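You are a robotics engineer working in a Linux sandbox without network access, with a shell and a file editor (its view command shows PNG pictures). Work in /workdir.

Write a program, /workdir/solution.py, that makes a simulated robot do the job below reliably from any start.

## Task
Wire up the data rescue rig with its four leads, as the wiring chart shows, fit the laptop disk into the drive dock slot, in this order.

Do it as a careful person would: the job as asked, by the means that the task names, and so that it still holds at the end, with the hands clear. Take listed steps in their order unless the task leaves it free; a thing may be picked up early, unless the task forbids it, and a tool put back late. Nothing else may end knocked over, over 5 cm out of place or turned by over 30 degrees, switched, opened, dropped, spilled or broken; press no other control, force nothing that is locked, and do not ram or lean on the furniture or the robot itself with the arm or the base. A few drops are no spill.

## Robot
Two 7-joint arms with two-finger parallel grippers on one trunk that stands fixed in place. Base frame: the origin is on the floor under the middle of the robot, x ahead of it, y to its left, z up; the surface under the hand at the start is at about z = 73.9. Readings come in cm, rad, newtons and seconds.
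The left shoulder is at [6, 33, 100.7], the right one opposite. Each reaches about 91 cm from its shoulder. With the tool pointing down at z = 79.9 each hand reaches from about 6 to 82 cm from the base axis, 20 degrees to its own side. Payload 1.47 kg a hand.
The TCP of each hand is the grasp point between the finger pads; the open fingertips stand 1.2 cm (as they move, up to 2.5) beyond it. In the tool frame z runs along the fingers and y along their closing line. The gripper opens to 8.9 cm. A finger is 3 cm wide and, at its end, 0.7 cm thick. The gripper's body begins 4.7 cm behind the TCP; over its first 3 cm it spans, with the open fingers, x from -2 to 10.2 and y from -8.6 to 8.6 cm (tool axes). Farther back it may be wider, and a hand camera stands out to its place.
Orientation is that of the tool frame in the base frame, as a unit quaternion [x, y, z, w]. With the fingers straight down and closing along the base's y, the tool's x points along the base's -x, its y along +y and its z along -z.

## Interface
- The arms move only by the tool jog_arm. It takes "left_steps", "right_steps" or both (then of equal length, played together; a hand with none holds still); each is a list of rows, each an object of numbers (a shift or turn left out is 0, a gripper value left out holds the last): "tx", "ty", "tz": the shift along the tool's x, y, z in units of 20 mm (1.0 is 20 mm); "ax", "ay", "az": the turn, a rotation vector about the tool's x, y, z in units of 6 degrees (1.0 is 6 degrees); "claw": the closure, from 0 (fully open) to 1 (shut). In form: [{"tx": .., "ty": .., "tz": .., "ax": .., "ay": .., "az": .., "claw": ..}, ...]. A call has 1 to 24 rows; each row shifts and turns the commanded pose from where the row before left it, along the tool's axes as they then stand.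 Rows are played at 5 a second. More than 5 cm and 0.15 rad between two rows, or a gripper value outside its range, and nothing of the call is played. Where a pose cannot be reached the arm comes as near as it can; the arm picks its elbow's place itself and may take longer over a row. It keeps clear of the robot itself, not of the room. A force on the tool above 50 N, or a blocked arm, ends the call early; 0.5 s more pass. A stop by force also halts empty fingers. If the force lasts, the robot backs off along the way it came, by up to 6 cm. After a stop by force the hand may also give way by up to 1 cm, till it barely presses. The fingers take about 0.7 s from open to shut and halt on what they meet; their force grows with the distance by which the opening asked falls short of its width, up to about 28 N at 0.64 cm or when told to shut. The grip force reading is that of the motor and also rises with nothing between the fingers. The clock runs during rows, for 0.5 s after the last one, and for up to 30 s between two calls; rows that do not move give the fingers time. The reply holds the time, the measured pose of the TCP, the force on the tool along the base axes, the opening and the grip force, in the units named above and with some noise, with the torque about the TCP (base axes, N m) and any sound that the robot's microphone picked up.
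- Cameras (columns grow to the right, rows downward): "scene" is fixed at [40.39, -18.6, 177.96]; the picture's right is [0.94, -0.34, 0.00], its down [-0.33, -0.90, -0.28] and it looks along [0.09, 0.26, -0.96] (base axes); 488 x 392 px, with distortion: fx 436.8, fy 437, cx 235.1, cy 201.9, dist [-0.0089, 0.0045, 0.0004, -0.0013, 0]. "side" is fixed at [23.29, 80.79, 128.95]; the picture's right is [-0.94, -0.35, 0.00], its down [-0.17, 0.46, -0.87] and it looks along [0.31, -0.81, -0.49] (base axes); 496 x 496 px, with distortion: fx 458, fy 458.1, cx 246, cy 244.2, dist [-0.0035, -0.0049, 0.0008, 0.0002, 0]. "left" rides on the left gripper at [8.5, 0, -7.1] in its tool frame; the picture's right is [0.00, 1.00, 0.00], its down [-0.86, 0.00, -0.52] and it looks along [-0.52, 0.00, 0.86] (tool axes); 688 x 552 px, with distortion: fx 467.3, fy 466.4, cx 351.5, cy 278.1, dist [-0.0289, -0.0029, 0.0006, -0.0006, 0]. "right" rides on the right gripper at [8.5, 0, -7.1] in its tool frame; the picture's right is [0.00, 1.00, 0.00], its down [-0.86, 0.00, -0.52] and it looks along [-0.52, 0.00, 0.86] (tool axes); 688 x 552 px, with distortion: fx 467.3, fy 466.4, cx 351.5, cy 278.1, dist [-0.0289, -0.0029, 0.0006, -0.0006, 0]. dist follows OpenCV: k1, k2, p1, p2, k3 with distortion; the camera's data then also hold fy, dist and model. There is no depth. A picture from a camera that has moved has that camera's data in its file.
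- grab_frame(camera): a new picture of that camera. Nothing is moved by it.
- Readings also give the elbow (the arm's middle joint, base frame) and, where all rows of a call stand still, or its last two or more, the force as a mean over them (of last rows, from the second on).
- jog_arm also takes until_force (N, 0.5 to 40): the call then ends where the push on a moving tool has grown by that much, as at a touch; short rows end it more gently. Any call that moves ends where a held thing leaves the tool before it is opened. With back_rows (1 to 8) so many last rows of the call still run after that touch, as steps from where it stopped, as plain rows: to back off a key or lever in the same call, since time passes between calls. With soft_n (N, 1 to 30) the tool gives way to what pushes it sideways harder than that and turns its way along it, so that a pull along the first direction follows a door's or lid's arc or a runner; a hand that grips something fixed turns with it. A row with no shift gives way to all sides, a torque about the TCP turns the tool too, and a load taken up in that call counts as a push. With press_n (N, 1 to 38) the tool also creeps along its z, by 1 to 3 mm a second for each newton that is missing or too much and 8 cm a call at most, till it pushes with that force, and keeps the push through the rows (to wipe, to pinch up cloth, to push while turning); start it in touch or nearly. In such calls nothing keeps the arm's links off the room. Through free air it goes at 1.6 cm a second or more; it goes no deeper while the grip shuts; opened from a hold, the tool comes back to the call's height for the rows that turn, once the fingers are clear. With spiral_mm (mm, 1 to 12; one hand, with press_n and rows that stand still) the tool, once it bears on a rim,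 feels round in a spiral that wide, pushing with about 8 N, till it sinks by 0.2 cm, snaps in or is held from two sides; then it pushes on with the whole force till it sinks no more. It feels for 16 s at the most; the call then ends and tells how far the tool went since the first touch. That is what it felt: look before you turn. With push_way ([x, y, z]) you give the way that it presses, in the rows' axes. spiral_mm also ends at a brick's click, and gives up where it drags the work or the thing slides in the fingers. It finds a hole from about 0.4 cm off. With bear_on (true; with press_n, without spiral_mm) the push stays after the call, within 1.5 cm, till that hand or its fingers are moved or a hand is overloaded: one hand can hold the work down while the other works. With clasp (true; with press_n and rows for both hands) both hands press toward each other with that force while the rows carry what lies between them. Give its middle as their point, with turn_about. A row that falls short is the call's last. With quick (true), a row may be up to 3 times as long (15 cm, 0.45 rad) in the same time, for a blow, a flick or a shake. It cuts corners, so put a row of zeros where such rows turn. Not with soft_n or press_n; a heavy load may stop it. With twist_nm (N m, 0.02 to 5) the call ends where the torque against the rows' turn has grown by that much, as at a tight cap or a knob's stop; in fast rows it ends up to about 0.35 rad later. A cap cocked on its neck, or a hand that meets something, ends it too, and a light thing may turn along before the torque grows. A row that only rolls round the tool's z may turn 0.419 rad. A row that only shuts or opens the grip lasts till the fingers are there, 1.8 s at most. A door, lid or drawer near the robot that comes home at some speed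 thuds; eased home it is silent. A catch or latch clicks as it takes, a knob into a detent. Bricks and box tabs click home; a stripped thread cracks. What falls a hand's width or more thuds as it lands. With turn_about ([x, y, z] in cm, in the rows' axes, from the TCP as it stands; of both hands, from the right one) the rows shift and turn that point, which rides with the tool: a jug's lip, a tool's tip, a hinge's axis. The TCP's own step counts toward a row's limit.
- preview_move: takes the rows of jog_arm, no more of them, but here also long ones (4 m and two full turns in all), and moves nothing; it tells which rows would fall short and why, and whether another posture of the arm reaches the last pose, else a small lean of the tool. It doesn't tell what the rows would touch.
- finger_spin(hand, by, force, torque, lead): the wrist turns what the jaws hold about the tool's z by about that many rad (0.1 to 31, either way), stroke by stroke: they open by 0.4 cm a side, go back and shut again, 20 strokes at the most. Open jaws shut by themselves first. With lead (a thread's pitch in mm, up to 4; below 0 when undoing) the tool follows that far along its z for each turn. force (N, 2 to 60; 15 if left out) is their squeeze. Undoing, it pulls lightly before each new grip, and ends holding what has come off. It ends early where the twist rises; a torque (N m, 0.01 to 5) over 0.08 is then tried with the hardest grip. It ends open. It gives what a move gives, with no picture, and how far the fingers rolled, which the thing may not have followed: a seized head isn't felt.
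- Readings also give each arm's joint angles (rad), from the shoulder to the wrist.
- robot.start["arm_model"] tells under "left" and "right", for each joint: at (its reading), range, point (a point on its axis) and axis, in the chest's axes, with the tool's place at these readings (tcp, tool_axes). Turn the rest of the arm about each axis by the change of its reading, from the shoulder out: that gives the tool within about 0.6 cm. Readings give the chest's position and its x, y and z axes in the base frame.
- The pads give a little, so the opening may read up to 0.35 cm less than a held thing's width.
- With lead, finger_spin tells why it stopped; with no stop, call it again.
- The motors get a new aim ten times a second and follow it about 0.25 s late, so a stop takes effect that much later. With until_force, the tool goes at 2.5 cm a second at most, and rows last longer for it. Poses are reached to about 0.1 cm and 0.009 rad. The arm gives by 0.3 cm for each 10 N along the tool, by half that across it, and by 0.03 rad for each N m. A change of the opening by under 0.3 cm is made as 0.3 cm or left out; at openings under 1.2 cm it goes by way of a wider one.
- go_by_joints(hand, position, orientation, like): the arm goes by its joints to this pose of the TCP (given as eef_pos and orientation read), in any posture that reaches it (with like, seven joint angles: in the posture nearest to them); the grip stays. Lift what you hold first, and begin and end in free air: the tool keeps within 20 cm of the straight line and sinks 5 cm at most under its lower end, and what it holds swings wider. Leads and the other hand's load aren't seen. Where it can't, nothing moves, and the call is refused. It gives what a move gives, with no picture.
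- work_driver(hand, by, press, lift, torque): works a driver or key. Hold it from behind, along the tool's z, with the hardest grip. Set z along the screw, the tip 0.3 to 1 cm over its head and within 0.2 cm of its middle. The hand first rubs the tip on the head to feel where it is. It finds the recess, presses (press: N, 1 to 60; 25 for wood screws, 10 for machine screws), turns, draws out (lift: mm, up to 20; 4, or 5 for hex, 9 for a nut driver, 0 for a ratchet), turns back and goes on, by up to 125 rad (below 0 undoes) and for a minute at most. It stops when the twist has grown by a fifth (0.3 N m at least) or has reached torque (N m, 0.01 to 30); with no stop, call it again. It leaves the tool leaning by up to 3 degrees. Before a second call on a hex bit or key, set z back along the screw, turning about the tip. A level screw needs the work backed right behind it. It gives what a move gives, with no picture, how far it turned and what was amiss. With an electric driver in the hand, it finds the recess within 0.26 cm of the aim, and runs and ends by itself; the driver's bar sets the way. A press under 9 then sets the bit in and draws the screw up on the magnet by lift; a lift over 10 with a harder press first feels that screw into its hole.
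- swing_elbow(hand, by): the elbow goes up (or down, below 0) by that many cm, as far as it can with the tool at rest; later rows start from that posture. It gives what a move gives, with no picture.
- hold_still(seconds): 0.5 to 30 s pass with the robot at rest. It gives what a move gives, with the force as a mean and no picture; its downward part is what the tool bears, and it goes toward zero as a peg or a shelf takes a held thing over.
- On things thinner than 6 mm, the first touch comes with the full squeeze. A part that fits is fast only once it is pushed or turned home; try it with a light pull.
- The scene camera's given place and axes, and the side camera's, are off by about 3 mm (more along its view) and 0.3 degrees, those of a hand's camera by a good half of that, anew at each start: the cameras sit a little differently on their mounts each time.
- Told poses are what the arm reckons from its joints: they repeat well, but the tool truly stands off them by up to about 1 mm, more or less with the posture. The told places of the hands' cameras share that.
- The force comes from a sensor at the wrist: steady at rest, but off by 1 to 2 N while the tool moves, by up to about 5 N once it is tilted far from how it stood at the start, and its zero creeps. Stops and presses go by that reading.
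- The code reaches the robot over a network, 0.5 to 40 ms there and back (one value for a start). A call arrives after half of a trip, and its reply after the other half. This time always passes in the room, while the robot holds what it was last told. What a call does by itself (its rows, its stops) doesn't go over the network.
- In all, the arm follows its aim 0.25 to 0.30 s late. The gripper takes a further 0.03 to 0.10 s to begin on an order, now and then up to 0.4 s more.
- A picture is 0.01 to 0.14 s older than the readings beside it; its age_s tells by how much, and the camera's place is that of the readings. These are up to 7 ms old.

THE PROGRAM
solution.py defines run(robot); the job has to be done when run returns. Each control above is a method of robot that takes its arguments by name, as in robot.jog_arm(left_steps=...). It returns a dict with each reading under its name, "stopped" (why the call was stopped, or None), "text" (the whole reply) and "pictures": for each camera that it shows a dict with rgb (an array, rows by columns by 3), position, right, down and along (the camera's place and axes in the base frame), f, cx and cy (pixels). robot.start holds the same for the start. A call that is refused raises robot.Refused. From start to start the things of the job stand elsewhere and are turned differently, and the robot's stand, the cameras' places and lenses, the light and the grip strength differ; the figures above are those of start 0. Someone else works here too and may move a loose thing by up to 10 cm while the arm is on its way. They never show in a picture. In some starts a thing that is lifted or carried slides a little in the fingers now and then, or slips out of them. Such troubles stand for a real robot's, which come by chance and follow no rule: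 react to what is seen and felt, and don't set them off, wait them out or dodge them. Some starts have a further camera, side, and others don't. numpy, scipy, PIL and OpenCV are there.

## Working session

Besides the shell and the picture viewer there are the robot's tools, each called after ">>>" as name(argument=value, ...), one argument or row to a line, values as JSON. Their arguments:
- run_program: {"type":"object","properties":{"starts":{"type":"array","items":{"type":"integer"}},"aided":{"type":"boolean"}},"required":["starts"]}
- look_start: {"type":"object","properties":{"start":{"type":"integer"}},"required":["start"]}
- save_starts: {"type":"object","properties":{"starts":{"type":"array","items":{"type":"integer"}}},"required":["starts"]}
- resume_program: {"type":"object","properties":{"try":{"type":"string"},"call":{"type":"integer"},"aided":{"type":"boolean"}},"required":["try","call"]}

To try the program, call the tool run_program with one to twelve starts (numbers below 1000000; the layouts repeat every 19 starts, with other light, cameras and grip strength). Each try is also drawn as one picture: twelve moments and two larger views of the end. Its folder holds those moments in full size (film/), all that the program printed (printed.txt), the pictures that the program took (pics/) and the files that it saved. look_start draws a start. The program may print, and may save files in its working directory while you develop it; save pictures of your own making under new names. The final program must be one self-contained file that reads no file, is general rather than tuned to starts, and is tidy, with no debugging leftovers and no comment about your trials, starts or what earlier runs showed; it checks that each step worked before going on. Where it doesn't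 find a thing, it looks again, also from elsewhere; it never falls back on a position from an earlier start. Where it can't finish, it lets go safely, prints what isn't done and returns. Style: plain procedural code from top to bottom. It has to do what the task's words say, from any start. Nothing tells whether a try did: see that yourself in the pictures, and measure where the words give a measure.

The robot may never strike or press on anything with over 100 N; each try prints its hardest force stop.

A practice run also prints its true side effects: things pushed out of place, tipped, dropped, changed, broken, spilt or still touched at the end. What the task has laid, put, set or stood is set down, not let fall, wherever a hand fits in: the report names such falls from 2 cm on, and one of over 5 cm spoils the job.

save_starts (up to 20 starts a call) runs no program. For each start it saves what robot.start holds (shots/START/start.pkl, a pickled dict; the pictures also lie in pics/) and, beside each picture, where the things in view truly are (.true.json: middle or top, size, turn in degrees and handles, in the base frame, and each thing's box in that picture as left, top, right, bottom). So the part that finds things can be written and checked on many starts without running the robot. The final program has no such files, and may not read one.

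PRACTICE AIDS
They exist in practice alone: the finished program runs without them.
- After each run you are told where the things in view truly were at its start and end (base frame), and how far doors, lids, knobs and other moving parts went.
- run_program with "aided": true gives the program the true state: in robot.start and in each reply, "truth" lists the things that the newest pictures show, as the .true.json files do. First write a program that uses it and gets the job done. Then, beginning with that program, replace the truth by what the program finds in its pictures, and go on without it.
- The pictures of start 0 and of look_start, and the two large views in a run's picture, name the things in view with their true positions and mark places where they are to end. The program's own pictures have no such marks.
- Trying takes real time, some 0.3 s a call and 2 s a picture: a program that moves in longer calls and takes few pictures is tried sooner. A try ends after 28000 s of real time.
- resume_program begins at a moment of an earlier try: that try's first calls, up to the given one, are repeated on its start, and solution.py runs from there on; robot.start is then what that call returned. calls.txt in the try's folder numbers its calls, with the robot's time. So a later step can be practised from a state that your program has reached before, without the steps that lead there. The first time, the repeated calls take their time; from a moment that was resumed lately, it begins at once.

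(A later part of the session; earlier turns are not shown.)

```bash
cd /workdir && cat src/p0_facts.py src/p1_vision.py
```

```text
"""Wire up the data rescue rig with its four leads, then fit the laptop disk into the dock.

Lengths are in cm, forces in N, and poses are 4 x 4 matrices in the base frame.
A device's frame lies on the table under the middle of its front, x pointing into it.
A plug's frame lies in the middle of its shoulder, x along the metal tip.
The disk's frame lies in the middle of its contact edge, z up, the label facing -x.
"""
from collections import Counter
from functools import lru_cache
from itertools import product
from types import SimpleNamespace

import cv2
import numpy as np
from PIL import Image, ImageDraw, ImageFont
from scipy.ndimage import map_coordinates
from scipy.spatial.transform import Rotation

# ----------------------------------------------------------------------------------------
# The things of the job
# ----------------------------------------------------------------------------------------

# The wiring chart: each lead and the two sockets that it joins.
CHART = {
    "red": (("POWER UNIT", "12 V OUT"), ("DRIVE DOCK", "12 V IN")),
    "blue": (("DRIVE DOCK", "DATA"), ("RESCUE COMPUTER", "SOURCE")),
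    "yellow": (("RESCUE COMPUTER", "NETWORK"), ("BACKUP SERVER", "NETWORK")),
    "black": (("RESCUE COMPUTER", "VIDEO"), ("SMALL MONITOR", "VIDEO")),
}

# A plug's body (width, thickness), the length of its tip, and its socket's rim (width, height).
PLUGS = {
    "red": SimpleNamespace(width=1.2, thick=1.2, tip=1.0, rim=(0.72, 0.72)),
    "blue": SimpleNamespace(width=1.7, thick=1.0, tip=0.9, rim=(1.41, 0.66)),
    "yellow": SimpleNamespace(width=1.6, thick=1.4, tip=1.3, rim=(1.38, 1.01)),
    "black": SimpleNamespace(width=2.1, thick=1.1, tip=0.9, rim=(1.61, 0.66)),
}
BODY_LENGTH = 3.0
RELIEF_LENGTH = 1.0
SOCKET_HEIGHT = 4.5

# For a device: how far to the right of the dock to look for it first, its case (depth, width,
# height) and the size of its printed name. For each of its sockets: its place to the right of
# the middle, its kind of plug and the size of its printed label.
DEVICES = {
    "POWER UNIT": SimpleNamespace(right=-14, case=(10.5, 9.8, 7.5), name=(7.86, 0.84), sockets={
        "12 V OUT": (0.0, "red", (4.22, 0.67))}),
    "DRIVE DOCK": SimpleNamespace(right=0, case=(8.5, 11.8, 7.5), name=(7.68, 0.84), sockets={
        "12 V IN": (-2.8, "red", (3.18, 0.67)),
        "DATA": (2.8, "blue", (2.52, 0.67))}),
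    "RESCUE COMPUTER": SimpleNamespace(right=21, case=(14.5, 21.6, 8.1), name=(12.46, 0.84), sockets={
        "SOURCE": (-7.8, "blue", (4.04, 0.67)),
        "KEYBOARD": (-2.6, "blue", (4.44, 0.56)),
        "VIDEO": (2.6, "black", (2.96, 0.67)),
        "NETWORK": (7.8, "yellow", (4.42, 0.62))}),
    "BACKUP SERVER": SimpleNamespace(right=40, case=(15.0, 9.8, 10.2), name=(8.12, 0.68), sockets={
        "NETWORK": (0.0, "yellow", (4.42, 0.62))}),
    "SMALL MONITOR": SimpleNamespace(right=55, case=(10.5, 12.8, 7.5), name=(10.44, 0.84), sockets={
        "VIDEO": (0.0, "black", (2.96, 0.67))}),
}
NAME_HEIGHT = 1.36
LABEL_HEIGHT = 6.27
SCREEN = ((7.0, 10.0), (-16.5, 6.5), (7.0, 23.5))

# The disk (thickness, width, height), its label's lines (text, height, size), and the floor
# of the dock's slot in the dock's frame.
DISK = (0.95, 7.0, 10.0)
DISK_LABEL = (("Skerrytek", 8.14, (4.41, 0.88)), ("500 GB", 6.92, (4.2, 0.95)),
              ("Ticket 44", 5.69, (4.9, 0.96)), ("Copy all files", 4.46, (4.87, 0.87)))
CONTACTS = (4.3, 0.4)
DISK_BOX = ((-0.5, 0.5), (-3.5, 3.5), (0.0, 10.0))
STAND = (((-3.0, 3.0), (-4.8, 4.8), (-0.7, -0.2)), ((-1.6, 1.6), (-4.5, 4.5), (-0.7, 2.1)))
SLOT_FLOOR = (5.4, 0.0, 4.4)

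FULL_OPENING = 8.9
EMPTY = 0.1
UP = np.array([0.0, 0.0, 1.0])

# What is known of the robot and the room; run() fills it in.
job = SimpleNamespace()


class Trouble(Exception):
    """A step did not work out."""


# ----------------------------------------------------------------------------------------
# Geometry
# ----------------------------------------------------------------------------------------

def turn_matrix(vector):
    return cv2.Rodrigues(np.asarray(vector, float))[0]


def turn_vector(matrix):
    return Rotation.from_matrix(matrix[:3, :3]).as_rotvec()


def frame(place=(0, 0, 0), yaw=0.0, pitch=0.0, roll=0.0):
    """The pose at a place, turned by yaw, pitch and roll in degrees."""
    pose = np.eye(4)
    pose[:3, :3] = Rotation.from_euler("ZYX", [yaw, pitch, roll], degrees=True).as_matrix()
    pose[:3, 3] = place
    return pose


def inverse(pose):
    return np.linalg.inv(pose)


def place_of(pose):
    return pose[:3, 3].copy()


def yaw_of(pose):
    return np.degrees(np.arctan2(pose[1, 0], pose[0, 0]))


def wrapped(degrees):
    return (degrees + 180) % 360 - 180


def shifted(pose, by):
    """The pose moved by a vector of the base frame."""
    pose = pose.copy()
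    pose[:3, 3] += by
    return pose


def nudged(pose, change):
    """The pose moved by a shift and a turn vector in its own axes."""
    step = np.eye(4)
    step[:3, 3] = change[:3]
    step[:3, :3] = turn_matrix(change[3:])
    return pose @ step


def difference(pose, other):
    """The change that nudges one pose into the other."""
    step = inverse(pose) @ other
    return np.r_[step[:3, 3], turn_vector(step)]


def distance(pose, other):
    return np.linalg.norm(pose[:3, 3] - other[:3, 3])


def poses_between(start, end, step):
    """Evenly spaced poses on the straight way from one pose to another, without the first."""
    change = difference(start, end)
    count = int(np.linalg.norm(change * [1, 1, 1, 5, 5, 5]) / step) + 1
    return [nudged(start, change * (index + 1) / count) for index in range(count)]


def placed(pose, points):
    return np.asarray(points, float) @ pose[:3, :3].T + pose[:3, 3]


def corners(xs, ys, zs):
    return np.array([(x, y, z) for x in xs for y in ys for z in zs], float)


def improve(change, residuals, slack, outlier=np.inf):
    """One robust Gauss-Newton step on a pose change whose parts have the spreads slack."""
    slack = np.asarray(slack, float)
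    free = np.flatnonzero(slack)
    now = residuals(change)
    steps = np.diag([0.02] * 3 + [0.004] * 3)[free]
    slopes = np.array([(residuals(change + step) - now) / step.sum() for step in steps])
    weighted = slopes / (1 + (now / outlier) ** 2)
    change = change.copy()
    change[free] -= np.linalg.solve(weighted @ slopes.T + np.diag(slack[free] ** -2.0),
                                    weighted @ now + change[free] / slack[free] ** 2)
    return change


def finger_reach(opening):
    """How far the fingertips stand beyond the TCP; the fingers swing on links of 5.5 cm."""
    return np.sqrt(5.5 ** 2 - (opening / 2 - 0.9) ** 2) - 3.02


def finger_blocks(opening):
    """Boxes (x, y and z ranges in the tool frame) round both fingers and their links."""
    end, inner = finger_reach(opening), opening / 2
    return [((-half, half), (side * inner, side * (inner + thick)), (end - far, end - near))
            for half, thick, near, far in ((1.6, 0.65, 0.0, 2.0), (0.8, 1.3, 0.45, 3.8),
                                           (1.7, 0.8, 1.6, 3.8), (1.9, 2.9, 3.6, 6.0),
                                           (1.9, 4.4, 5.0, 9.0))
            for side in (-1, 1)]


# ----------------------------------------------------------------------------------------
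# Pictures
# ----------------------------------------------------------------------------------------

def make_view(picture, mount=None):
    """An undistorted picture with its camera; mount corrects the camera's told pose."""
    lens = np.array([[picture["f"], 0, picture["cx"]],
                     [0, picture.get("fy", picture["f"]), picture["cy"]], [0, 0, 1]])
    rgb = np.asarray(picture["rgb"], np.float32)
    maps = cv2.initUndistortRectifyMap(lens, np.asarray(picture.get("dist", np.zeros(5)), float),
                                       None, lens, rgb.shape[1::-1], cv2.CV_32FC1)
    rgb = cv2.remap(rgb, *maps, cv2.INTER_CUBIC, borderMode=cv2.BORDER_REPLICATE).clip(0)
    pose = np.eye(4)
    pose[:3] = np.transpose([picture[key] for key in ("right", "down", "along", "position")])
    some = rgb[::4, ::4].reshape(-1, 3)
    plain = some[some.min(1) > 0.6 * some.max(1)]
    rgb /= np.median(plain[plain.sum(1) >= np.percentile(plain.sum(1), 60)], axis=0)
    return SimpleNamespace(rgb=rgb, grey=rgb.mean(2), lens=lens,
                           pose=pose if mount is None else pose @ mount,
                           open=np.ones(rgb.shape[:2], np.uint8))


def project(view, points):
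    seen = placed(inverse(view.pose), points) @ view.lens.T
    return seen[..., :2] / np.maximum(seen[..., 2:], 0.5)


def blank_out(view, mask, points, rim=3):
    """Clear the part of a mask that the convex solid with these corners covers."""
    depth = placed(inverse(view.pose), points)[:, 2] - 1
    before, behind = np.flatnonzero(depth > 0), np.flatnonzero(depth <= 0)
    cuts = [(points[one] * depth[other] - points[other] * depth[one]) / (depth[other] - depth[one])
            for one in before for other in behind]
    if len(before):
        pixels = project(view, list(points[before]) + cuts)
        hull = cv2.convexHull(np.round(pixels).astype(np.int32))
        cv2.fillConvexPoly(mask, hull, 0)
        cv2.polylines(mask, [hull], True, 0, 2 * rim)


def flatten(view, layer, origin, across, down, shape):
    """Resample a layer of a view onto a plane whose pixel steps are across and down."""
    plane = np.transpose([np.r_[across, 0], np.r_[down, 0], np.r_[origin, 1]])
    warp = view.lens @ (inverse(view.pose) @ plane)[:3]
    flat = cv2.warpPerspective(layer, warp, shape[::-1],
                               flags=cv2.INTER_LINEAR | cv2.WARP_INVERSE_MAP)
    rows, columns = np.ogrid[:shape[0], :shape[1]]
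    flat[warp[2, 0] * columns + warp[2, 1] * rows + warp[2, 2] < 1] = 0
    return flat


def blur(layer, width):
    return cv2.GaussianBlur(layer, (0, 0), width)


def disc(width):
    size = int(width) | 1
    return cv2.getStructuringElement(cv2.MORPH_ELLIPSE, (size, size))


# ----------------------------------------------------------------------------------------
# Finding things by their print
# ----------------------------------------------------------------------------------------

PRINT_STEP = 0.05


@lru_cache(None)
def lettering(text):
    """A line of text as white on black, cut to its ink."""
    font = ImageFont.load_default(96)
    sheet = Image.new("L", (110 * len(text), 160))
    ImageDraw.Draw(sheet).text((10, 10), text, fill=255, font=font, stroke_width=2)
    return np.asarray(sheet.crop(sheet.getbbox()), np.float32) / 255


def draw_print(width, bottom, top, lines, sockets=(), depth=0.0):
    """The expected look of a face: lines (text, right, up, size, ink), sockets (right, kind, hole)."""
    fine = PRINT_STEP / 5
    shape = round((top - bottom) / PRINT_STEP), round(width / PRINT_STEP)
    sheet = np.zeros((5 * shape[0], 5 * shape[1]), np.float32)
    for text, right, up, size, ink in lines:
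        word = cv2.resize(lettering(text), (round(size[0] / fine), round(size[1] / fine)))
        row = round((top - up) / fine - word.shape[0] / 2)
        column = round((right + width / 2) / fine - word.shape[1] / 2)
        sheet[row:row + word.shape[0], column:column + word.shape[1]] += ink * word
    ups, rights = np.mgrid[:sheet.shape[0], :sheet.shape[1]] * fine + fine / 2
    for right, kind, hole in sockets:
        sideways, upward = np.abs(rights - width / 2 - right), np.abs(top - ups - SOCKET_HEIGHT)
        wide, high = PLUGS[kind].rim
        outside = (np.hypot(sideways, upward) - wide / 2 if kind == "red"
                   else np.maximum(sideways - wide / 2, upward - high / 2))
        sheet[outside < 0.03] = hole + 1
        sheet[outside < -0.03] = hole
    return SimpleNamespace(sheet=cv2.resize(sheet, shape[::-1], interpolation=cv2.INTER_AREA),
                           corner=(depth, (width - PRINT_STEP) / 2, top - PRINT_STEP / 2))


@lru_cache(None)
def device_print(name):
    device = DEVICES[name]
    ink = -1 if name == "POWER UNIT" else 1
    hole = {"POWER UNIT": -1.0, "BACKUP SERVER": -0.75}.get(name, -0.15)
    lines = [(name, 0, NAME_HEIGHT, device.name, ink)]
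    lines += [(text, right, LABEL_HEIGHT, size, ink)
              for text, (right, _, size) in device.sockets.items()]
    return draw_print(device.case[1] - 0.6, 0.5, 7.0, lines,
                      [(right, kind, hole) for right, kind, _ in device.sockets.values()])


def socket_print(socket):
    """The part of a device's print right round one socket (device, label)."""
    name, label = socket
    whole = device_print(name)
    depth, left, top = whole.corner
    row = round((top - SOCKET_HEIGHT - 1.0) / PRINT_STEP)
    column = round((left + DEVICES[name].sockets[label][0] - 1.4) / PRINT_STEP)
    return SimpleNamespace(sheet=whole.sheet[row:row + 40, column:column + 56],
                           corner=(depth, left - column * PRINT_STEP, top - row * PRINT_STEP))


@lru_cache(None)
def disk_print():
    lines = [(text, 0, up, size, -1) for text, up, size in DISK_LABEL]
    return draw_print(5.6, 3.2, 8.7, lines, depth=-DISK[0] / 2)


@lru_cache(None)
def rim_print():
    """The edges that the disk's plain side shows: its outline and the frame of its contacts."""
    pattern = draw_print(DISK[1] + 2, -1, DISK[2] + 1, (), depth=-DISK[0] / 2)
    for wide, high in (np.array(DISK[1:]) - 0.06, CONTACTS):
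        ends = (np.array(pattern.corner[1:]) - [(wide / 2, high), (-wide / 2, 0.03)]) / PRINT_STEP
        cv2.rectangle(pattern.sheet, *ends.round().astype(int).tolist(), 1.0, 3)
    return pattern


def edges_of(view):
    """A view of the edges in a view, whichever of their sides is the brighter."""
    slope = np.hypot(*np.gradient(np.log(blur(view.grey, 1.2) + 0.1)))
    return SimpleNamespace(**{**vars(view), "grey": blur(slope / (slope + 0.03), 1.0)})


def face_picture(view, layer, pose, pattern, border=0, coarse=1):
    """A layer of a view, flattened onto a printed face and a border of so many pixels."""
    across, down = -pose[:3, 1] * PRINT_STEP, -pose[:3, 2] * PRINT_STEP
    origin = placed(pose, pattern.corner) + (across + down) * ((coarse - 1) / 2 - border * coarse)
    shape = tuple(side // coarse + 2 * border for side in pattern.sheet.shape)
    return flatten(view, layer, origin, across * coarse, down * coarse, shape)


def detail(layer, seen, width):
    """The strokes of about that width in the seen part of a layer, at even contrast."""
    def smooth(values, by):
        return blur(values * seen, by) / (blur(seen, by) + 1e-3)
    strokes = (smooth(layer, width) - smooth(layer, 2.5 * width)) * seen
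    power = smooth(strokes ** 2, 4 * width)
    return strokes / np.sqrt(power + 0.3 * (power * seen).sum() / (seen.sum() + 1) + 1e-9)


def search_print(view, pattern, guesses, reach, coarse=2):
    """The best match of a print within reach of any guessed pose, along that pose's face."""
    rows, columns = (side // coarse for side in pattern.sheet.shape)
    sheet = cv2.resize(pattern.sheet, (columns, rows), interpolation=cv2.INTER_AREA)
    wanted = detail(sheet, np.ones_like(sheet), 1.3)
    border = round(reach / PRINT_STEP / coarse)
    best = -1.0, guesses[0]
    for pose in guesses:
        seen = (face_picture(view, view.open * 255, pose, pattern, border, coarse) == 255)
        found = detail(face_picture(view, view.grey, pose, pattern, border, coarse),
                       seen.astype(np.float32), 1.3)
        power = cv2.matchTemplate(found ** 2, np.ones_like(wanted), cv2.TM_CCORR)
        full = (wanted ** 2).sum()
        match = cv2.matchTemplate(found, wanted, cv2.TM_CCORR) / np.sqrt(
            full * np.maximum(power, 0.3 * full))
        _, score, _, (column, row) = cv2.minMaxLoc(match)
        if score > best[0]:
            offset = np.array([0, border - column, border - row]) * PRINT_STEP * coarse
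            best = score, pose @ frame(offset)
    return best


def fit_print(view, pattern, guess, slack, widths=(3.0, 1.5)):
    """The pose at which a print matches a view best, and how well it does (0 to 1)."""
    change, score = np.zeros(6), 0.0
    for width in widths:
        seen = face_picture(view, view.open * 255, nudged(guess, change), pattern) == 255
        seen = cv2.erode(seen.astype(np.float32), disc(5))
        model = detail(pattern.sheet, seen, width).ravel()
        if model @ model < 100:
            return guess, 0.0

        def residuals(trial):
            face = face_picture(view, view.grey, nudged(guess, trial), pattern)
            found = detail(face, seen, width).ravel()
            return (found * np.linalg.norm(model) / (np.linalg.norm(found) + 1e-9) - model) / 5

        for _ in range(12):
            before, change = change, improve(change, residuals, slack)
            if np.abs((change - before) * [1, 1, 1, 5, 5, 5]).max() < 0.003:
                break
        score = 1 - 12.5 * (residuals(change) ** 2).sum() / (model @ model)
    return nudged(guess, change), score


# ----------------------------------------------------------------------------------------
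# Finding things by their outline
# ----------------------------------------------------------------------------------------

def outline(view, pose, parts, covers):
    """Points (own frame) along the outline of convex parts, with outward picture normals."""
    solids = list(parts) + list(covers)
    pixels = [project(view, placed(pose, solid)).astype(np.float32) for solid in solids]
    rings = [cv2.convexHull(some, returnPoints=False).ravel() for some in pixels]
    points, normals = [], []
    for index, part in enumerate(parts):
        ring = np.r_[rings[index], rings[index][0]]
        sides = np.diff(pixels[index][ring], axis=0)
        lengths = np.linalg.norm(sides, axis=1) + 1e-6
        run = np.r_[0, np.cumsum(lengths)]
        stops = np.arange(0, run[-1], max(2.5, run[-1] / 200))
        side = np.searchsorted(run, stops, "right") - 1
        spots = np.transpose([np.interp(stops, run, axis) for axis in part[ring].T])
        bare = np.ones(len(spots), bool)
        for other in set(range(len(solids))) - {index}:
            hull = pixels[other][rings[other]]
            bare &= [cv2.pointPolygonTest(hull, tuple(pixel), True) < -1.5
                     for pixel in project(view, placed(pose, spots))]
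        points.append(spots[bare])
        normals.append((sides[side, ::-1] * [1, -1] / lengths[side, None])[bare])
    return np.vstack(points), np.vstack(normals)


def search_outline(sight, parts, covers, guess):
    """Slide and turn a guessed pose in its own plane until its outline lies on the best edges."""
    view, layer, mask = sight
    points, normals = (some[::2] for some in outline(view, guess, parts, covers))
    width = 0.06 * view.lens[0, 0] / distance(view.pose, guess)
    slopes = np.gradient(blur(layer, width))[::-1]
    shifts, middle = corners(np.arange(-12, 13), np.arange(-8, 9), [0]) / 10, parts[0].mean(0)
    best = 0.0, guess
    for yaw in range(-16, 17, 4):
        pose = guess @ frame(middle, yaw) @ frame(-middle)
        pixels = project(view, placed(pose, points + shifts[:, None])).T[::-1]
        fall = -sum(map_coordinates(slope, pixels, order=0) * normal[:, None]
                    for slope, normal in zip(slopes, normals.T))
        seen = map_coordinates(mask, pixels, order=0) > 0
        strength = np.where(seen, np.sqrt(fall.clip(0) * width), 0.2).mean(0)
        if strength.max() > best[0]:
            best = strength.max(), pose @ frame(shifts[strength.argmax()])
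    return best[1]


def nearest_edges(layer, pixels, normals, reach):
    """Along each normal: the offset of the strongest near fall of the layer, and its steepness."""
    offsets = np.arange(-reach - 1, reach + 1.1, 0.5)
    line = pixels[:, None] + offsets[:, None] * normals[:, None]
    values = map_coordinates(layer, (line[..., 1], line[..., 0]), order=1, mode="nearest")
    fall = (values[:, :-4] - values[:, 4:]) / 2
    offsets = offsets[2:-2]
    peaks = (fall[:, 1:-1] >= fall[:, :-2]) & (fall[:, 1:-1] >= fall[:, 2:])
    merit = fall[:, 1:-1] * peaks * np.exp(-(offsets[1:-1] / reach) ** 2)
    best, rows = merit.argmax(1) + 1, np.arange(len(pixels))
    before, top, after = (fall[rows, best + shift] for shift in (-1, 0, 1))
    fine = 0.25 * (before - after) / np.minimum(before - 2 * top + after, -1e-6)
    return offsets[best] + fine.clip(-0.25, 0.25), top * (merit.max(1) > 0)


def fit_outline(sight, parts, covers, guess, slack, reaches=(9, 6, 4, 3), faint=0.012):
    """Fit a solid's pose to a sight (view, layer, mask), in whose layer the solid is bright.

    Gives the pose, and the share of its visible outline that lies on an edge.
    """
    view, layer, mask = sight
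    change, share = np.zeros(6), 0.0
    for reach in reaches:
        pose = nudged(guess, change)
        points, normals = outline(view, pose, parts, covers)
        pixels = project(view, placed(pose, points))
        seen = map_coordinates(mask, pixels.T[::-1], order=0) > 0
        offsets, steep = nearest_edges(layer, pixels, normals, reach)
        good = seen & (steep > faint)
        if good.sum() < 12:
            return guess, 0.0

        def residuals(trial):
            moved = project(view, placed(nudged(guess, trial), points)) - pixels
            return ((moved * normals).sum(1) - offsets)[good] / 2

        for _ in range(3):
            change = improve(change, residuals, slack, outlier=reach / 7)
        share = (np.abs(residuals(change)) < 0.75).sum() / max(seen.sum(), 30)
    return nudged(guess, change), share


def finger_plates(opening):
    """The rubber pad and the plate of both fingers, with round corners, in the tool frame."""
    arc = np.linspace(0, np.pi / 2, 7)
    plates = []
    for half, short, faces in ((1.5, 0.1, (0.0, 0.2)), (1.6, 0.0, (0.15, 0.64))):
        end = finger_reach(opening) - short
        edge = [(sign * (half - 0.4 + 0.4 * np.cos(angle)), end - 0.4 + 0.4 * np.sin(angle))
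                for angle in arc for sign in (-1, 1)] + [(-half, end - 3.6), (half, end - 3.6)]
        plates += [np.array([(x, side * (opening / 2 + out), z) for x, z in edge for out in faces])
                   for side in (-1, 1)]
    return plates


def camera_mount(view, tool, opening):
    """The correction of a hand camera's told pose that puts the fingertips where it sees them."""
    covers = [corners(*block) for block in finger_blocks(opening)[4:]]
    to_camera = inverse(view.pose) @ tool
    plates, covers = ([placed(to_camera, solid) for solid in solids]
                      for solids in (finger_plates(opening), covers))
    pose, share = fit_outline((view, blur(-view.grey, 0.8), np.ones_like(view.open)), plates,
                              covers, view.pose, [0.3, 0.3, 0.4, 0.002, 0.002, 0.005],
                              reaches=(22, 14, 8, 5, 3, 3), faint=0.04)
    return inverse(pose) @ view.pose, share
```

```bash
cd /workdir && cat src/p2_find.py src/p3_arms.py
```

```text
# ----------------------------------------------------------------------------------------
# Finding things by their colour
# ----------------------------------------------------------------------------------------

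MAP_STEP = 0.1


def colour_layer(view, colour):
    """How strongly each pixel has a lead's colour: about 0.6 on the lead and 0 on the table."""
    smooth = blur(view.rgb, 0.9)
    red, green, blue = smooth.transpose(2, 0, 1)

    def lead(one, other):
        return (one - other) / (one + other + 0.04)

    if colour == "red":
        return lead(red, green) - np.abs(lead(green, blue)) / 2
    if colour == "yellow":
        return lead(np.minimum(red, green), blue)
    if colour == "blue":
        return np.minimum(lead(blue, red), 3 * lead(blue, green))
    light = smooth.max(2)
    coarse = cv2.resize(light, None, fx=1 / 8, fy=1 / 8, interpolation=cv2.INTER_AREA)
    plug_wide = 3.4 * view.lens[0, 0] / (view.pose[2, 3] - job.table + 3) / 8
    ground = blur(cv2.morphologyEx(coarse, cv2.MORPH_CLOSE, disc(plug_wide + 2)), 1.5)
    tint = np.maximum(lead(light, smooth.min(2)) - 0.15, 0)
    return (1 - light / cv2.resize(ground, light.shape[::-1]).clip(0.3) - 2 * tint).clip(-0.1)


def lead_mask(view, colour):
    """The pixels of a lead. Of the black one only those at a sharp edge, which shadows lack."""
    mask = colour_layer(view, colour) > 0.4
    if colour == "black":
        smooth = blur(view.rgb, 0.9)
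        mask &= smooth.max(2) < 0.5 * cv2.dilate(smooth.min(2), disc(11))
    return mask


def table_map(view, layer, middle, height, half):
    """A layer as it would lie at that height, within half of a place; rows run along y."""
    size = 2 * round(half / MAP_STEP) + 1
    return flatten(view, layer, np.r_[middle[:2] - half, height], (MAP_STEP, 0, 0),
                   (0, MAP_STEP, 0), (size, size))


def view_middle(view, height):
    """Where a view's axis comes down to that height."""
    along = view.pose[:3, 2]
    return place_of(view.pose) + along * (height - view.pose[2, 3]) / min(along[2], -0.3)


def patch_of(view, mask, height, least_width):
    """The middle of the largest patch of a mask that is at least so wide, or None."""
    middle, half = view_middle(view, height), 45
    flat = table_map(view, mask.astype(np.uint8) * view.open, middle, height, half)
    flat = cv2.morphologyEx(flat, cv2.MORPH_OPEN, disc(least_width / MAP_STEP))
    count, _, stats, centres = cv2.connectedComponentsWithStats(flat)
    if count < 2:
        return None
    largest = 1 + stats[1:, cv2.CC_STAT_AREA].argmax()
    return np.r_[middle[:2] - half + centres[largest] * MAP_STEP, height]


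@lru_cache(None)
def plug_shape(colour):
    """A plug's body and strain relief, and what blends in with them: its cable and a dark tip."""
    plug, rounding, inset = PLUGS[colour], 0.22, 0.245
    core = corners((inset - BODY_LENGTH, -inset), np.array([-1, 1]) * (plug.width / 2 - inset),
                   np.array([-1, 1]) * (plug.thick / 2 - inset))
    ball = np.array([way / np.linalg.norm(way) for way in corners(*[(-1, 0, 1)] * 3) if way.any()])
    body = (core[:, None] + rounding * ball).reshape(-1, 3)

    def rod(*rings):
        return np.array([(x, radius * np.cos(angle), radius * np.sin(angle))
                         for x, radius in rings for angle in np.arange(16) * np.pi / 8])

    relief = rod((-BODY_LENGTH, 0.38), (-BODY_LENGTH - RELIEF_LENGTH, 0.27))
    cable = rod((-BODY_LENGTH - RELIEF_LENGTH, 0.25), (-BODY_LENGTH - RELIEF_LENGTH - 1, 0.3))
    return [body, relief], [cable] + [corners(*plug_blocks(colour)[0])] * (colour == "black")


def plug_blocks(colour):
    """Boxes round a plug's tip, its body and its strain relief."""
    plug = PLUGS[colour]
    return [(along, (-wide / 2, wide / 2), (-high / 2, high / 2)) for along, (wide, high) in (
        ((0, plug.tip), np.array(plug.rim) - 0.14), ((-BODY_LENGTH, 0), (plug.width, plug.thick)),
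        ((-BODY_LENGTH - RELIEF_LENGTH - 0.5, -BODY_LENGTH), (0.6, 0.6)))]


@lru_cache(None)
def plug_stencils(colour, yaw):
    """Map weights for where a plug of that yaw shows its colour, and for where it does not."""
    across, along = np.mgrid[-42:43, -42:43] * MAP_STEP
    cosine, sine = np.cos(np.radians(yaw)), np.sin(np.radians(yaw))
    ahead = along * cosine + across * sine
    aside = np.abs(across * cosine - along * sine)
    end, half = BODY_LENGTH / 2, PLUGS[colour].width / 2
    outside = np.maximum(np.abs(ahead) - end, aside - half)
    body = outside < 0
    tail = (ahead < -end) & (ahead > -end - 2.4) & (aside < 0.22)
    flanks = (outside > 0.3) & (outside < 0.8) & (aside > 0.55) & (ahead < end)
    nose = (ahead > end + 1.2) & (ahead < end + 2.4) & (aside < 0.4)
    return (np.float32(0.7 * body / body.sum() + 0.3 * tail / tail.sum()),
            np.float32(0.85 * flanks / flanks.sum() + 0.15 * nose / nose.sum()))


def plug_guesses(view, colour, layer, mask):
    """The likeliest poses of plugs that lie on the table, with their scores, best first."""
    height = job.table + PLUGS[colour].thick / 2
    middle, half = view_middle(view, height), min(36, view.pose[2, 3] - height)
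    coloured, plain = (table_map(view, np.float32(part * mask), middle, height, half)
                       for part in (layer > 0.33, layer <= 0.33))
    yaws = range(-180, 180, 10)
    scores, best_yaw = np.zeros(coloured.shape, np.float32), np.zeros(coloured.shape)
    for yaw in yaws:
        inside, around = plug_stencils(colour, yaw)
        score = cv2.filter2D(coloured, -1, inside) ** 2 * cv2.filter2D(plain, -1, around)
        best_yaw[score > scores] = yaw
        scores = np.maximum(scores, score)
    guesses = []
    while len(guesses) < 5 and scores.max() > 0.3:
        _, score, _, (column, row) = cv2.minMaxLoc(scores)
        place = np.r_[middle[:2] - half + np.array([column, row]) * MAP_STEP, height]
        yaw = best_yaw[row, column]
        guesses.append((score, frame(place, yaw) @ frame((BODY_LENGTH / 2, 0, 0))))
        cv2.ellipse(scores, (column, row), (28, 11), yaw, 0, 360, 0, -1)
    return guesses


def plug_middle(pose):
    return placed(pose, (-BODY_LENGTH / 2, 0, 0))


def cable_behind(sight, pose):
    """How strongly a lead's colour runs on from the back of a plug, short breaks aside."""
    view, layer, mask = sight
    fan = [[(-BODY_LENGTH - back, back * aside, 0) for aside in np.linspace(-0.25, 0.25, 7)]
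           for back in np.arange(0.4, 2.9, 0.2)]
    pixels = project(view, placed(pose, fan)).T[::-1]
    return np.percentile(map_coordinates(layer * mask, pixels, order=0).max(0), 30)


def plugs_in(view, colour, expected=()):
    """The loose plugs of one colour that a view shows, the surest first."""
    layer, mask = colour_layer(view, colour), table_mask(view)
    bright = [lead_mask(view, other) for other in CHART if other not in (colour, "black")]
    whole = view, layer, mask
    sight = view, layer, mask * (1 - cv2.dilate(np.uint8(np.any(bright, axis=0)), disc(9)))
    plugs = []
    for score, guess in plug_guesses(view, colour, layer, mask) + [(0.45, one) for one in expected]:
        pose = search_outline(sight, *plug_shape(colour), guess)
        turned = pose @ frame((-BODY_LENGTH, 0, 0), 180)
        if cable_behind(whole, turned) > cable_behind(whole, pose) + 0.15:
            pose = turned
        pose, share = fit_outline(sight, *plug_shape(colour), pose, [0.5, 0.5, 0, 0, 0, 0.2],
                                  reaches=(5, 4, 3))
        sureness = score + share - 0.4 * (cable_behind(whole, pose) < 0.2)
        if share > 0.3 and sureness > 0.9:
            plugs.append(SimpleNamespace(colour=colour, pose=pose, sureness=sureness, sight=sight))
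    return distinct(plugs)


def distinct(plugs):
    """The plugs, surest first, without those that lie on a surer one or on its strain relief."""
    kept = []
    for plug in sorted(plugs, key=lambda plug: -plug.sureness):
        seen_from = [placed(inverse(other.pose), plug_middle(plug.pose)) for other in kept]
        if not any(-6 < x < 1 and abs(y) < 1.05 for x, y, _ in seen_from):
            kept.append(plug)
    return kept


def front_mask(view):
    """Where a view shows the bench in front of the devices or beside their row."""
    mask = np.ones_like(view.open)
    rows, columns = np.ogrid[:mask.shape[0], :mask.shape[1]]
    rays = (inverse(job.rig) @ view.pose)[:3, :3] @ inverse(view.lens)
    ahead, aside, up = (ray[0] * columns + ray[1] * rows + ray[2] for ray in rays)
    x, y, z = on_rig(place_of(view.pose))
    run = z / np.maximum(-up, 0.05)
    mask[x + run * ahead > np.where(y + run * aside > 22, 20, 4)] = 0
    return mask * view.open


def table_mask(view):
    """Where a view can show loose leads: not on the rig, the disk or the fitted plugs."""
    mask = front_mask(view)
    for pose, block in solid_things():
        blank_out(view, mask, placed(pose, corners(*block)), rim=2)
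    return mask


def socket_pose(socket):
    """The pose of a plug that is fully home in a socket (device, label)."""
    name, label = socket
    return job.devices[name] @ frame((0, -DEVICES[name].sockets[label][0], SOCKET_HEIGHT))


def solid_things():
    """Boxes (pose and ranges) round the devices, the fitted plugs and the disk in its stand."""
    boxes = []
    for name, pose in job.devices.items():
        deep, wide, high = DEVICES[name].case
        boxes.append((pose, ((0, deep), (-wide / 2, wide / 2), (0, high))))
        if name == "SMALL MONITOR":
            boxes.append((pose, SCREEN))
    for socket, colour in job.fitted.items():
        boxes += [(socket_pose(socket), block) for block in plug_blocks(colour)]
    if job.stand is not None:
        boxes += [(job.stand, block) for block in STAND]
    if job.disk is not None:
        boxes.append((job.disk, DISK_BOX))
    return boxes


# ----------------------------------------------------------------------------------------
# The arms' postures
# ----------------------------------------------------------------------------------------

AWKWARD = 3.5


def tool_pose(place, yaw=0.0, tilt=0.0):
    """Fingers down and the camera looking along the yaw; tilt swings the fingertips forward."""
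    return frame(place, yaw, pitch=180 - tilt)


def make_hand(name, start):
    """An arm's chain of joints in the base frame, and the told pose of its camera on the tool."""
    model = start["arm_model"][name]
    chest = frame(start["chest position"])
    chest[:3, :3] = Rotation.from_matrix(np.transpose(start["chest axes"])).as_matrix()
    end = frame(model["tcp"])
    end[:3, :3] = Rotation.from_matrix(np.transpose(model["tool_axes"])).as_matrix()
    axes = np.array(model["axis"]) @ chest[:3, :3].T
    hand = SimpleNamespace(
        name=name, side=1 if name == "left" else -1, at=np.array(model["at"]),
        limits=np.transpose(model["range"]), points=placed(chest, model["point"]),
        axes=axes / np.linalg.norm(axes, axis=1, keepdims=True), end=chest @ end,
        mount=np.eye(4), at_rest=np.zeros(3), parked=False, load=None)
    hand.aim = tool_of(hand)
    hand.camera = inverse(hand.aim) @ make_view(start["pictures"][name]).pose
    return hand


def tool_of(hand):
    pose = frame(job.reading[hand.name + "_eef_pos"])
    pose[:3, :3] = Rotation.from_quat(job.reading[hand.name + "_orientation"]).as_matrix()
    return pose


def joints_of(hand):
    return np.array(job.reading[hand.name + "_joint angles"], float)


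def roll_sign(hand):
    return 1 if joints_of(hand)[6] > 0 else -1


def force_on(hand):
    return np.array(job.reading[hand.name + "_ft_force"], float)


def opening_of(hand):
    return job.reading[hand.name + "_grip_width"]


def forward(hand, joints):
    """The tool's pose, and a point and the axis of every joint, at these joint angles."""
    moved, points, axes = np.eye(4), [], []
    for point, axis, angle in zip(hand.points, hand.axes, joints - hand.at):
        points.append(placed(moved, point))
        axes.append(moved[:3, :3] @ axis)
        hinge = np.eye(4)
        hinge[:3, :3] = turn_matrix(axis * angle)
        hinge[:3, 3] = point - hinge[:3, :3] @ point
        moved = moved @ hinge
    return moved @ hand.end, np.array(points), np.array(axes)


def swivel_of(points):
    """How far the elbow is swung to the left about the line from shoulder to wrist."""
    (x, y, z), elbow = points[4] - points[0], points[3] - points[0]
    left = np.array([-y, x, 0]) * np.sqrt(x * x + y * y + z * z)
    return np.arctan2(elbow @ left, elbow @ [-x * z, -y * z, x * x + y * y])


def solve_joints(hand, pose, joints, swivel=None):
    """Joint angles near the given ones that reach a pose, with that swivel if given, or None."""
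    for _ in range(30):
        now, points, axes = forward(hand, joints)
        error = np.r_[(pose[:3, 3] - now[:3, 3]) / 30, turn_vector(pose[:3, :3] @ now[:3, :3].T)]
        slopes = np.vstack([np.cross(axes, now[:3, 3] - points).T / 30, axes.T])
        if swivel is not None:
            row, swung = np.zeros(7), swivel_of(points)
            for joint in range(4):
                trial = points.copy()
                trial[joint:] += 1e-4 * np.cross(axes[joint], points[joint:] - points[joint])
                row[joint] = (swivel_of(trial) - swung) / 1e-4
            error, slopes = np.r_[error, swivel - swung], np.vstack([slopes, row])
        if np.abs(error).max() < 5e-4:
            return joints
        step = slopes.T @ np.linalg.solve(slopes @ slopes.T + 1e-5 * np.eye(len(error)), error)
        joints = joints + step * min(1, 0.5 / np.abs(step).max())
    return None


def postures(hand, pose):
    """The postures (cost, joints) that reach a pose, the best first.

    The shoulder gives each place of the elbow in two ways, one of them wound half a turn round.
    """
    found = []
    x, y, _ = place_of(pose) - hand.points[0]
    upright = solve_joints(hand, pose, np.array(
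        [-hand.side * np.arctan2(y, x), 0.4, 0, 2.1, 0, 0.7,
         hand.side * (np.radians(yaw_of(pose)) - np.arctan2(y, x))]), 0.0)
    for swivels in (range(0, 49, 12), range(-12, -49, -12)):
        joints = upright
        for swivel in swivels:
            if joints is not None:
                joints = solve_joints(hand, pose, joints, np.radians(swivel))
            if joints is None:
                break
            room = elbow_room(hand, joints)
            for twin in (joints, joints * [1, -1, 1, 1, 1, 1, 1] + [np.pi, 0, np.pi, 0, 0, 0, 0]):
                twin = np.radians(wrapped(np.degrees(twin)))
                margin, bend = joint_margin(hand, twin), twin[3]
                cost = ((swivel / 40) ** 2 + 8 * max(0.35 - margin, 0) + 20 * max(0.15 - margin, 0)
                        + 2 * max(1 - bend, 0) + 10 * max(0.5 - bend, 0) + max(4 - room, 0)
                        + 0.2 * max(-hand.side * pose[1, 3] - 8, 0) + 0.2 * (np.cos(twin[2]) < 0))
                if margin > 0.04 and bend > 0.25 and room > 0:
                    found.append((cost, twin))
    return sorted(found, key=lambda posture: posture[0])


def reach_costs(hand, pose):
    """How awkward a pose is at best, for each sign of the wrist's roll that reaches it.

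    The roll's stop lies where the camera faces the shoulder, so what is held cannot be
    taken from one sign to the other. Swinging the elbow moves the stop out of the way.
    """
    return {np.sign(joints[6]): cost for cost, joints in reversed(postures(hand, pose))}


def joint_margin(hand, joints):
    return np.minimum(joints - hand.limits[0], hand.limits[1] - joints).min()


def elbow_room(hand, joints):
    """How much nearer the elbow may come to the wall at the monitor's end of the bench."""
    elbow = forward(hand, joints)[1][3]
    room = elbow[1] - job.hands["right"].points[0, 1] + 8
    monitor = job.devices.get("SMALL MONITOR")
    return room if monitor is None else max(room, placed(inverse(monitor), elbow)[1] + 14)


# ----------------------------------------------------------------------------------------
# Moving
# ----------------------------------------------------------------------------------------

CRUISE_HEIGHT = 16.0


def jog(hand, goal, step=2.0, **options):
    """Move the tool straight to a near pose in steps of that length; tell if it was stopped."""
    start, change = hand.aim, difference(hand.aim, goal)
    count = int(max(np.linalg.norm(change[:3]) / step, np.linalg.norm(change[3:]) / 0.12)) + 1
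    count = min(count, 24)
    rows = []
    for index in range(count):
        shift = turn_matrix(change[3:] * index / count).T @ change[:3] / count / 2
        turn = np.degrees(change[3:]) / count / 6
        rows.append(dict(zip(("tx", "ty", "tz", "ax", "ay", "az"), map(float, (*shift, *turn)))))
    job.reading = job.robot.jog_arm(**{hand.name + "_steps": rows}, **options)
    now, stopped = tool_of(hand), bool(job.reading["stopped"])
    hand.aim = goal
    if stopped and "until_force" in options:
        way = place_of(goal) - place_of(start)
        short = (place_of(goal) - place_of(now)) @ way / (way @ way + 1e-9)
        hand.aim = shifted(goal, -short * way)
    elif stopped or distance(now, goal) > 0.5 + 0.1 * np.linalg.norm(force_on(hand)):
        print("  jog short", job.reading["stopped"], place_of(now) - place_of(goal))  #D
        hand.aim = now
    return stopped


def settle(hand, goal):
    """Bring the tool to a near pose as exactly as the arm allows."""
    jog(hand, goal, step=0.8)
    for _ in range(2):
        error = place_of(goal) - place_of(tool_of(hand))
        if not 0.04 < np.abs(error[1:]).max() < 0.4:
            break
        jog(hand, shifted(hand.aim, 0.8 * error))


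def set_opening(hand, opening):
    claw = float(np.clip(1 - opening / FULL_OPENING, 0, 1))
    if opening == 0 or abs(opening - opening_of(hand)) > 0.15:
        job.reading = job.robot.jog_arm(**{hand.name + "_steps": [{"claw": claw}]})


def waypoints(hand, start, end, stray, depth=4):
    """Stops (pose, joints) up to the end, between which moves by joints stay nearly straight.

    Gives None where there are no such stops.
    """
    off = 0.0
    for part in (0.25, 0.75, 0.5):
        joints = start[1] + part * (end[1] - start[1])
        passed = forward(hand, joints)[0]
        wanted = nudged(start[0], part * difference(start[0], end[0]))
        if abs(start[1][6] - end[1][6]) > 2:
            wanted[:3, :3] = passed[:3, :3]
        off = max(off, distance(passed, wanted) + 4 * np.linalg.norm(difference(passed, wanted)[3:]))
    if off < stray:
        return [end]
    joints = solve_joints(hand, wanted, joints) if depth else None
    if joints is None or joint_margin(hand, joints) < 0.02:
        return None
    first = waypoints(hand, start, (wanted, joints), stray, depth - 1)
    second = first and waypoints(hand, (wanted, joints), end, stray, depth - 1)
    return second and first + second


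def balk(hand, reason):
    """The trouble of an arm that cannot go on; later plans favour the other arm or posture."""
    job.balks[hand.name, roll_sign(hand)] += 2
    return Trouble("the %s arm %s" % (hand.name, reason))


def give_way(hand):
    """Follow what pulls the hand, if anything does, so that a caught cable goes slack and drops."""
    pull = force_on(hand) - hand.at_rest
    strength = np.linalg.norm(pull)
    if strength > 3:
        print("  give way", pull, place_of(hand.aim))  #D
        jog(hand, shifted(hand.aim, 5 * pull / strength), step=0.5,
            until_force=float(min(strength + 4, 40)))


def follow(hand, stops):
    """Move by joints from stop to stop; tell if the robot took all those moves."""
    for pose, joints in stops:
        try:
            job.reading = job.robot.go_by_joints(
                hand=hand.name, position=place_of(pose).tolist(), like=joints.tolist(),
                orientation=Rotation.from_matrix(pose[:3, :3]).as_quat().tolist())
        except job.robot.Refused:
            print("  REFUSED", joints_of(hand), joints)  #D
            return False
        hand.aim = pose
        if np.abs(joints_of(hand) - joints).max() > 0.5: print("  posture", joints, joints_of(hand))  #D
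        if job.reading["stopped"] or distance(tool_of(hand), pose) > 1.0:
            hand.aim = tool_of(hand)
            print("  stop", job.reading["stopped"], place_of(pose), place_of(hand.aim), force_on(hand))  #D
            give_way(hand)
            raise Trouble("the %s arm was held up on its way" % hand.name)
    return True


def travel(hand, goal, sign=None, stray=0.8):
    """Move the tool nearly straight to a pose, in the best posture with that sign of roll."""
    sign, start = sign or roll_sign(hand), (tool_of(hand), joints_of(hand))
    routes = (waypoints(hand, start, (goal, joints), stray)
              for _, joints in postures(hand, goal) if np.sign(joints[6]) == sign)
    stops = next(filter(None, routes), None)
    if not (stops and follow(hand, stops)):
        print("  by jog", joints_of(hand), place_of(goal))  #D
        jog(hand, goal)
        if np.abs(difference(tool_of(hand), goal) * [1, 1, 1, 10, 10, 10]).max() > 1:
            raise balk(hand, "cannot reach a pose")


def rise(hand):
    """Take an empty hand up until it is above everything on the table, and unwind its shoulder."""
    for _ in range(8):
        give_way(hand)
        lack = job.table + CRUISE_HEIGHT - hand.aim[2, 3]
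        if lack < 1:
            break
        goal = shifted(hand.aim, UP * lack)
        if roll_sign(hand) not in reach_costs(hand, goal):
            goal = shifted(goal, (hand.points[0] - place_of(goal)) * (0.1, 0.1, 0))
        if not jog(hand, goal, step=0.5, until_force=5) and distance(hand.aim, goal) > 1:
            travel(hand, goal)
    else:
        raise Trouble("the %s hand does not come free" % hand.name)
    if np.cos(joints_of(hand)[2]) < 0:
        upper_arm_upright = np.array([0.4, 0, 0, 1.7, 0, 1.44, 2.2 * roll_sign(hand)])
        travel(hand, forward(hand, upper_arm_upright)[0], stray=3.0)


def rest_pose(hand, sign):
    """A pose in free air in front of the hand's own shoulder, clear of the other arm's work."""
    place = np.r_[hand.points[0, :2] + (25, 3 * hand.side), job.table + 27]
    return tool_pose(place, (7 - 35 * sign) * hand.side)


def park(hand):
    if not hand.parked:
        rise(hand)
        travel(hand, rest_pose(hand, roll_sign(hand)), stray=3.0)
        hand.parked = True


def fly(hand, goal, sign=None):
    """Take an empty hand over everything to a pose, with the other hand out of the way."""
    costs, now = reach_costs(hand, goal), roll_sign(hand)
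    if not costs:
        raise balk(hand, "cannot reach a pose")
    sign = sign or min(costs, key=lambda one: costs[one] + 2 * (one != now))
    for other in job.hands.values():
        if other is not hand:
            park(other)
    hand.parked = False
    rise(hand)
    if sign != now:
        travel(hand, rest_pose(hand, now), stray=3.0)
        travel(hand, rest_pose(hand, sign), sign, stray=3.0)
    lack = job.table + CRUISE_HEIGHT - goal[2, 3]
    if lack > 1:
        travel(hand, goal @ frame((0, 0, lack / goal[2, 2])), stray=2.0)
    travel(hand, goal, stray=0.8 if lack > 1 else 2.0)
    hand.at_rest = force_on(hand)


def hand_view(hand, picture):
    """A view of a hand's camera, with the hand's own fingers masked."""
    view = make_view(picture, hand.mount)
    view.tool = view.pose @ inverse(hand.camera @ hand.mount)
    for block in finger_blocks(opening_of(hand)):
        blank_out(view, view.open, placed(view.tool, corners(*block)))
    return view


def look(hand):
    return hand_view(hand, job.robot.grab_frame(camera=hand.name)["pictures"][hand.name])


def look_at(target, yaw, tilt, span, hands=None):
    """A view of a place from that far, by the hand that gets there most easily, or None."""
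    def effort(hand):
        return np.linalg.norm(target - hand.points[0]) + 12 * hand.parked

    for hand in sorted(hands or job.hands.values(), key=effort):
        tool = tool_pose((0, 0, 0), yaw, tilt)
        tool = shifted(tool, target - placed(tool @ hand.camera, (0, 0, span)))
        if any(cost < AWKWARD for cost, _ in postures(hand, tool)):
            try:
                fly(hand, tool)
            except Trouble as trouble:
                print("Note:", trouble)
                continue
            set_opening(hand, FULL_OPENING)
            return look(hand)
    return None
```

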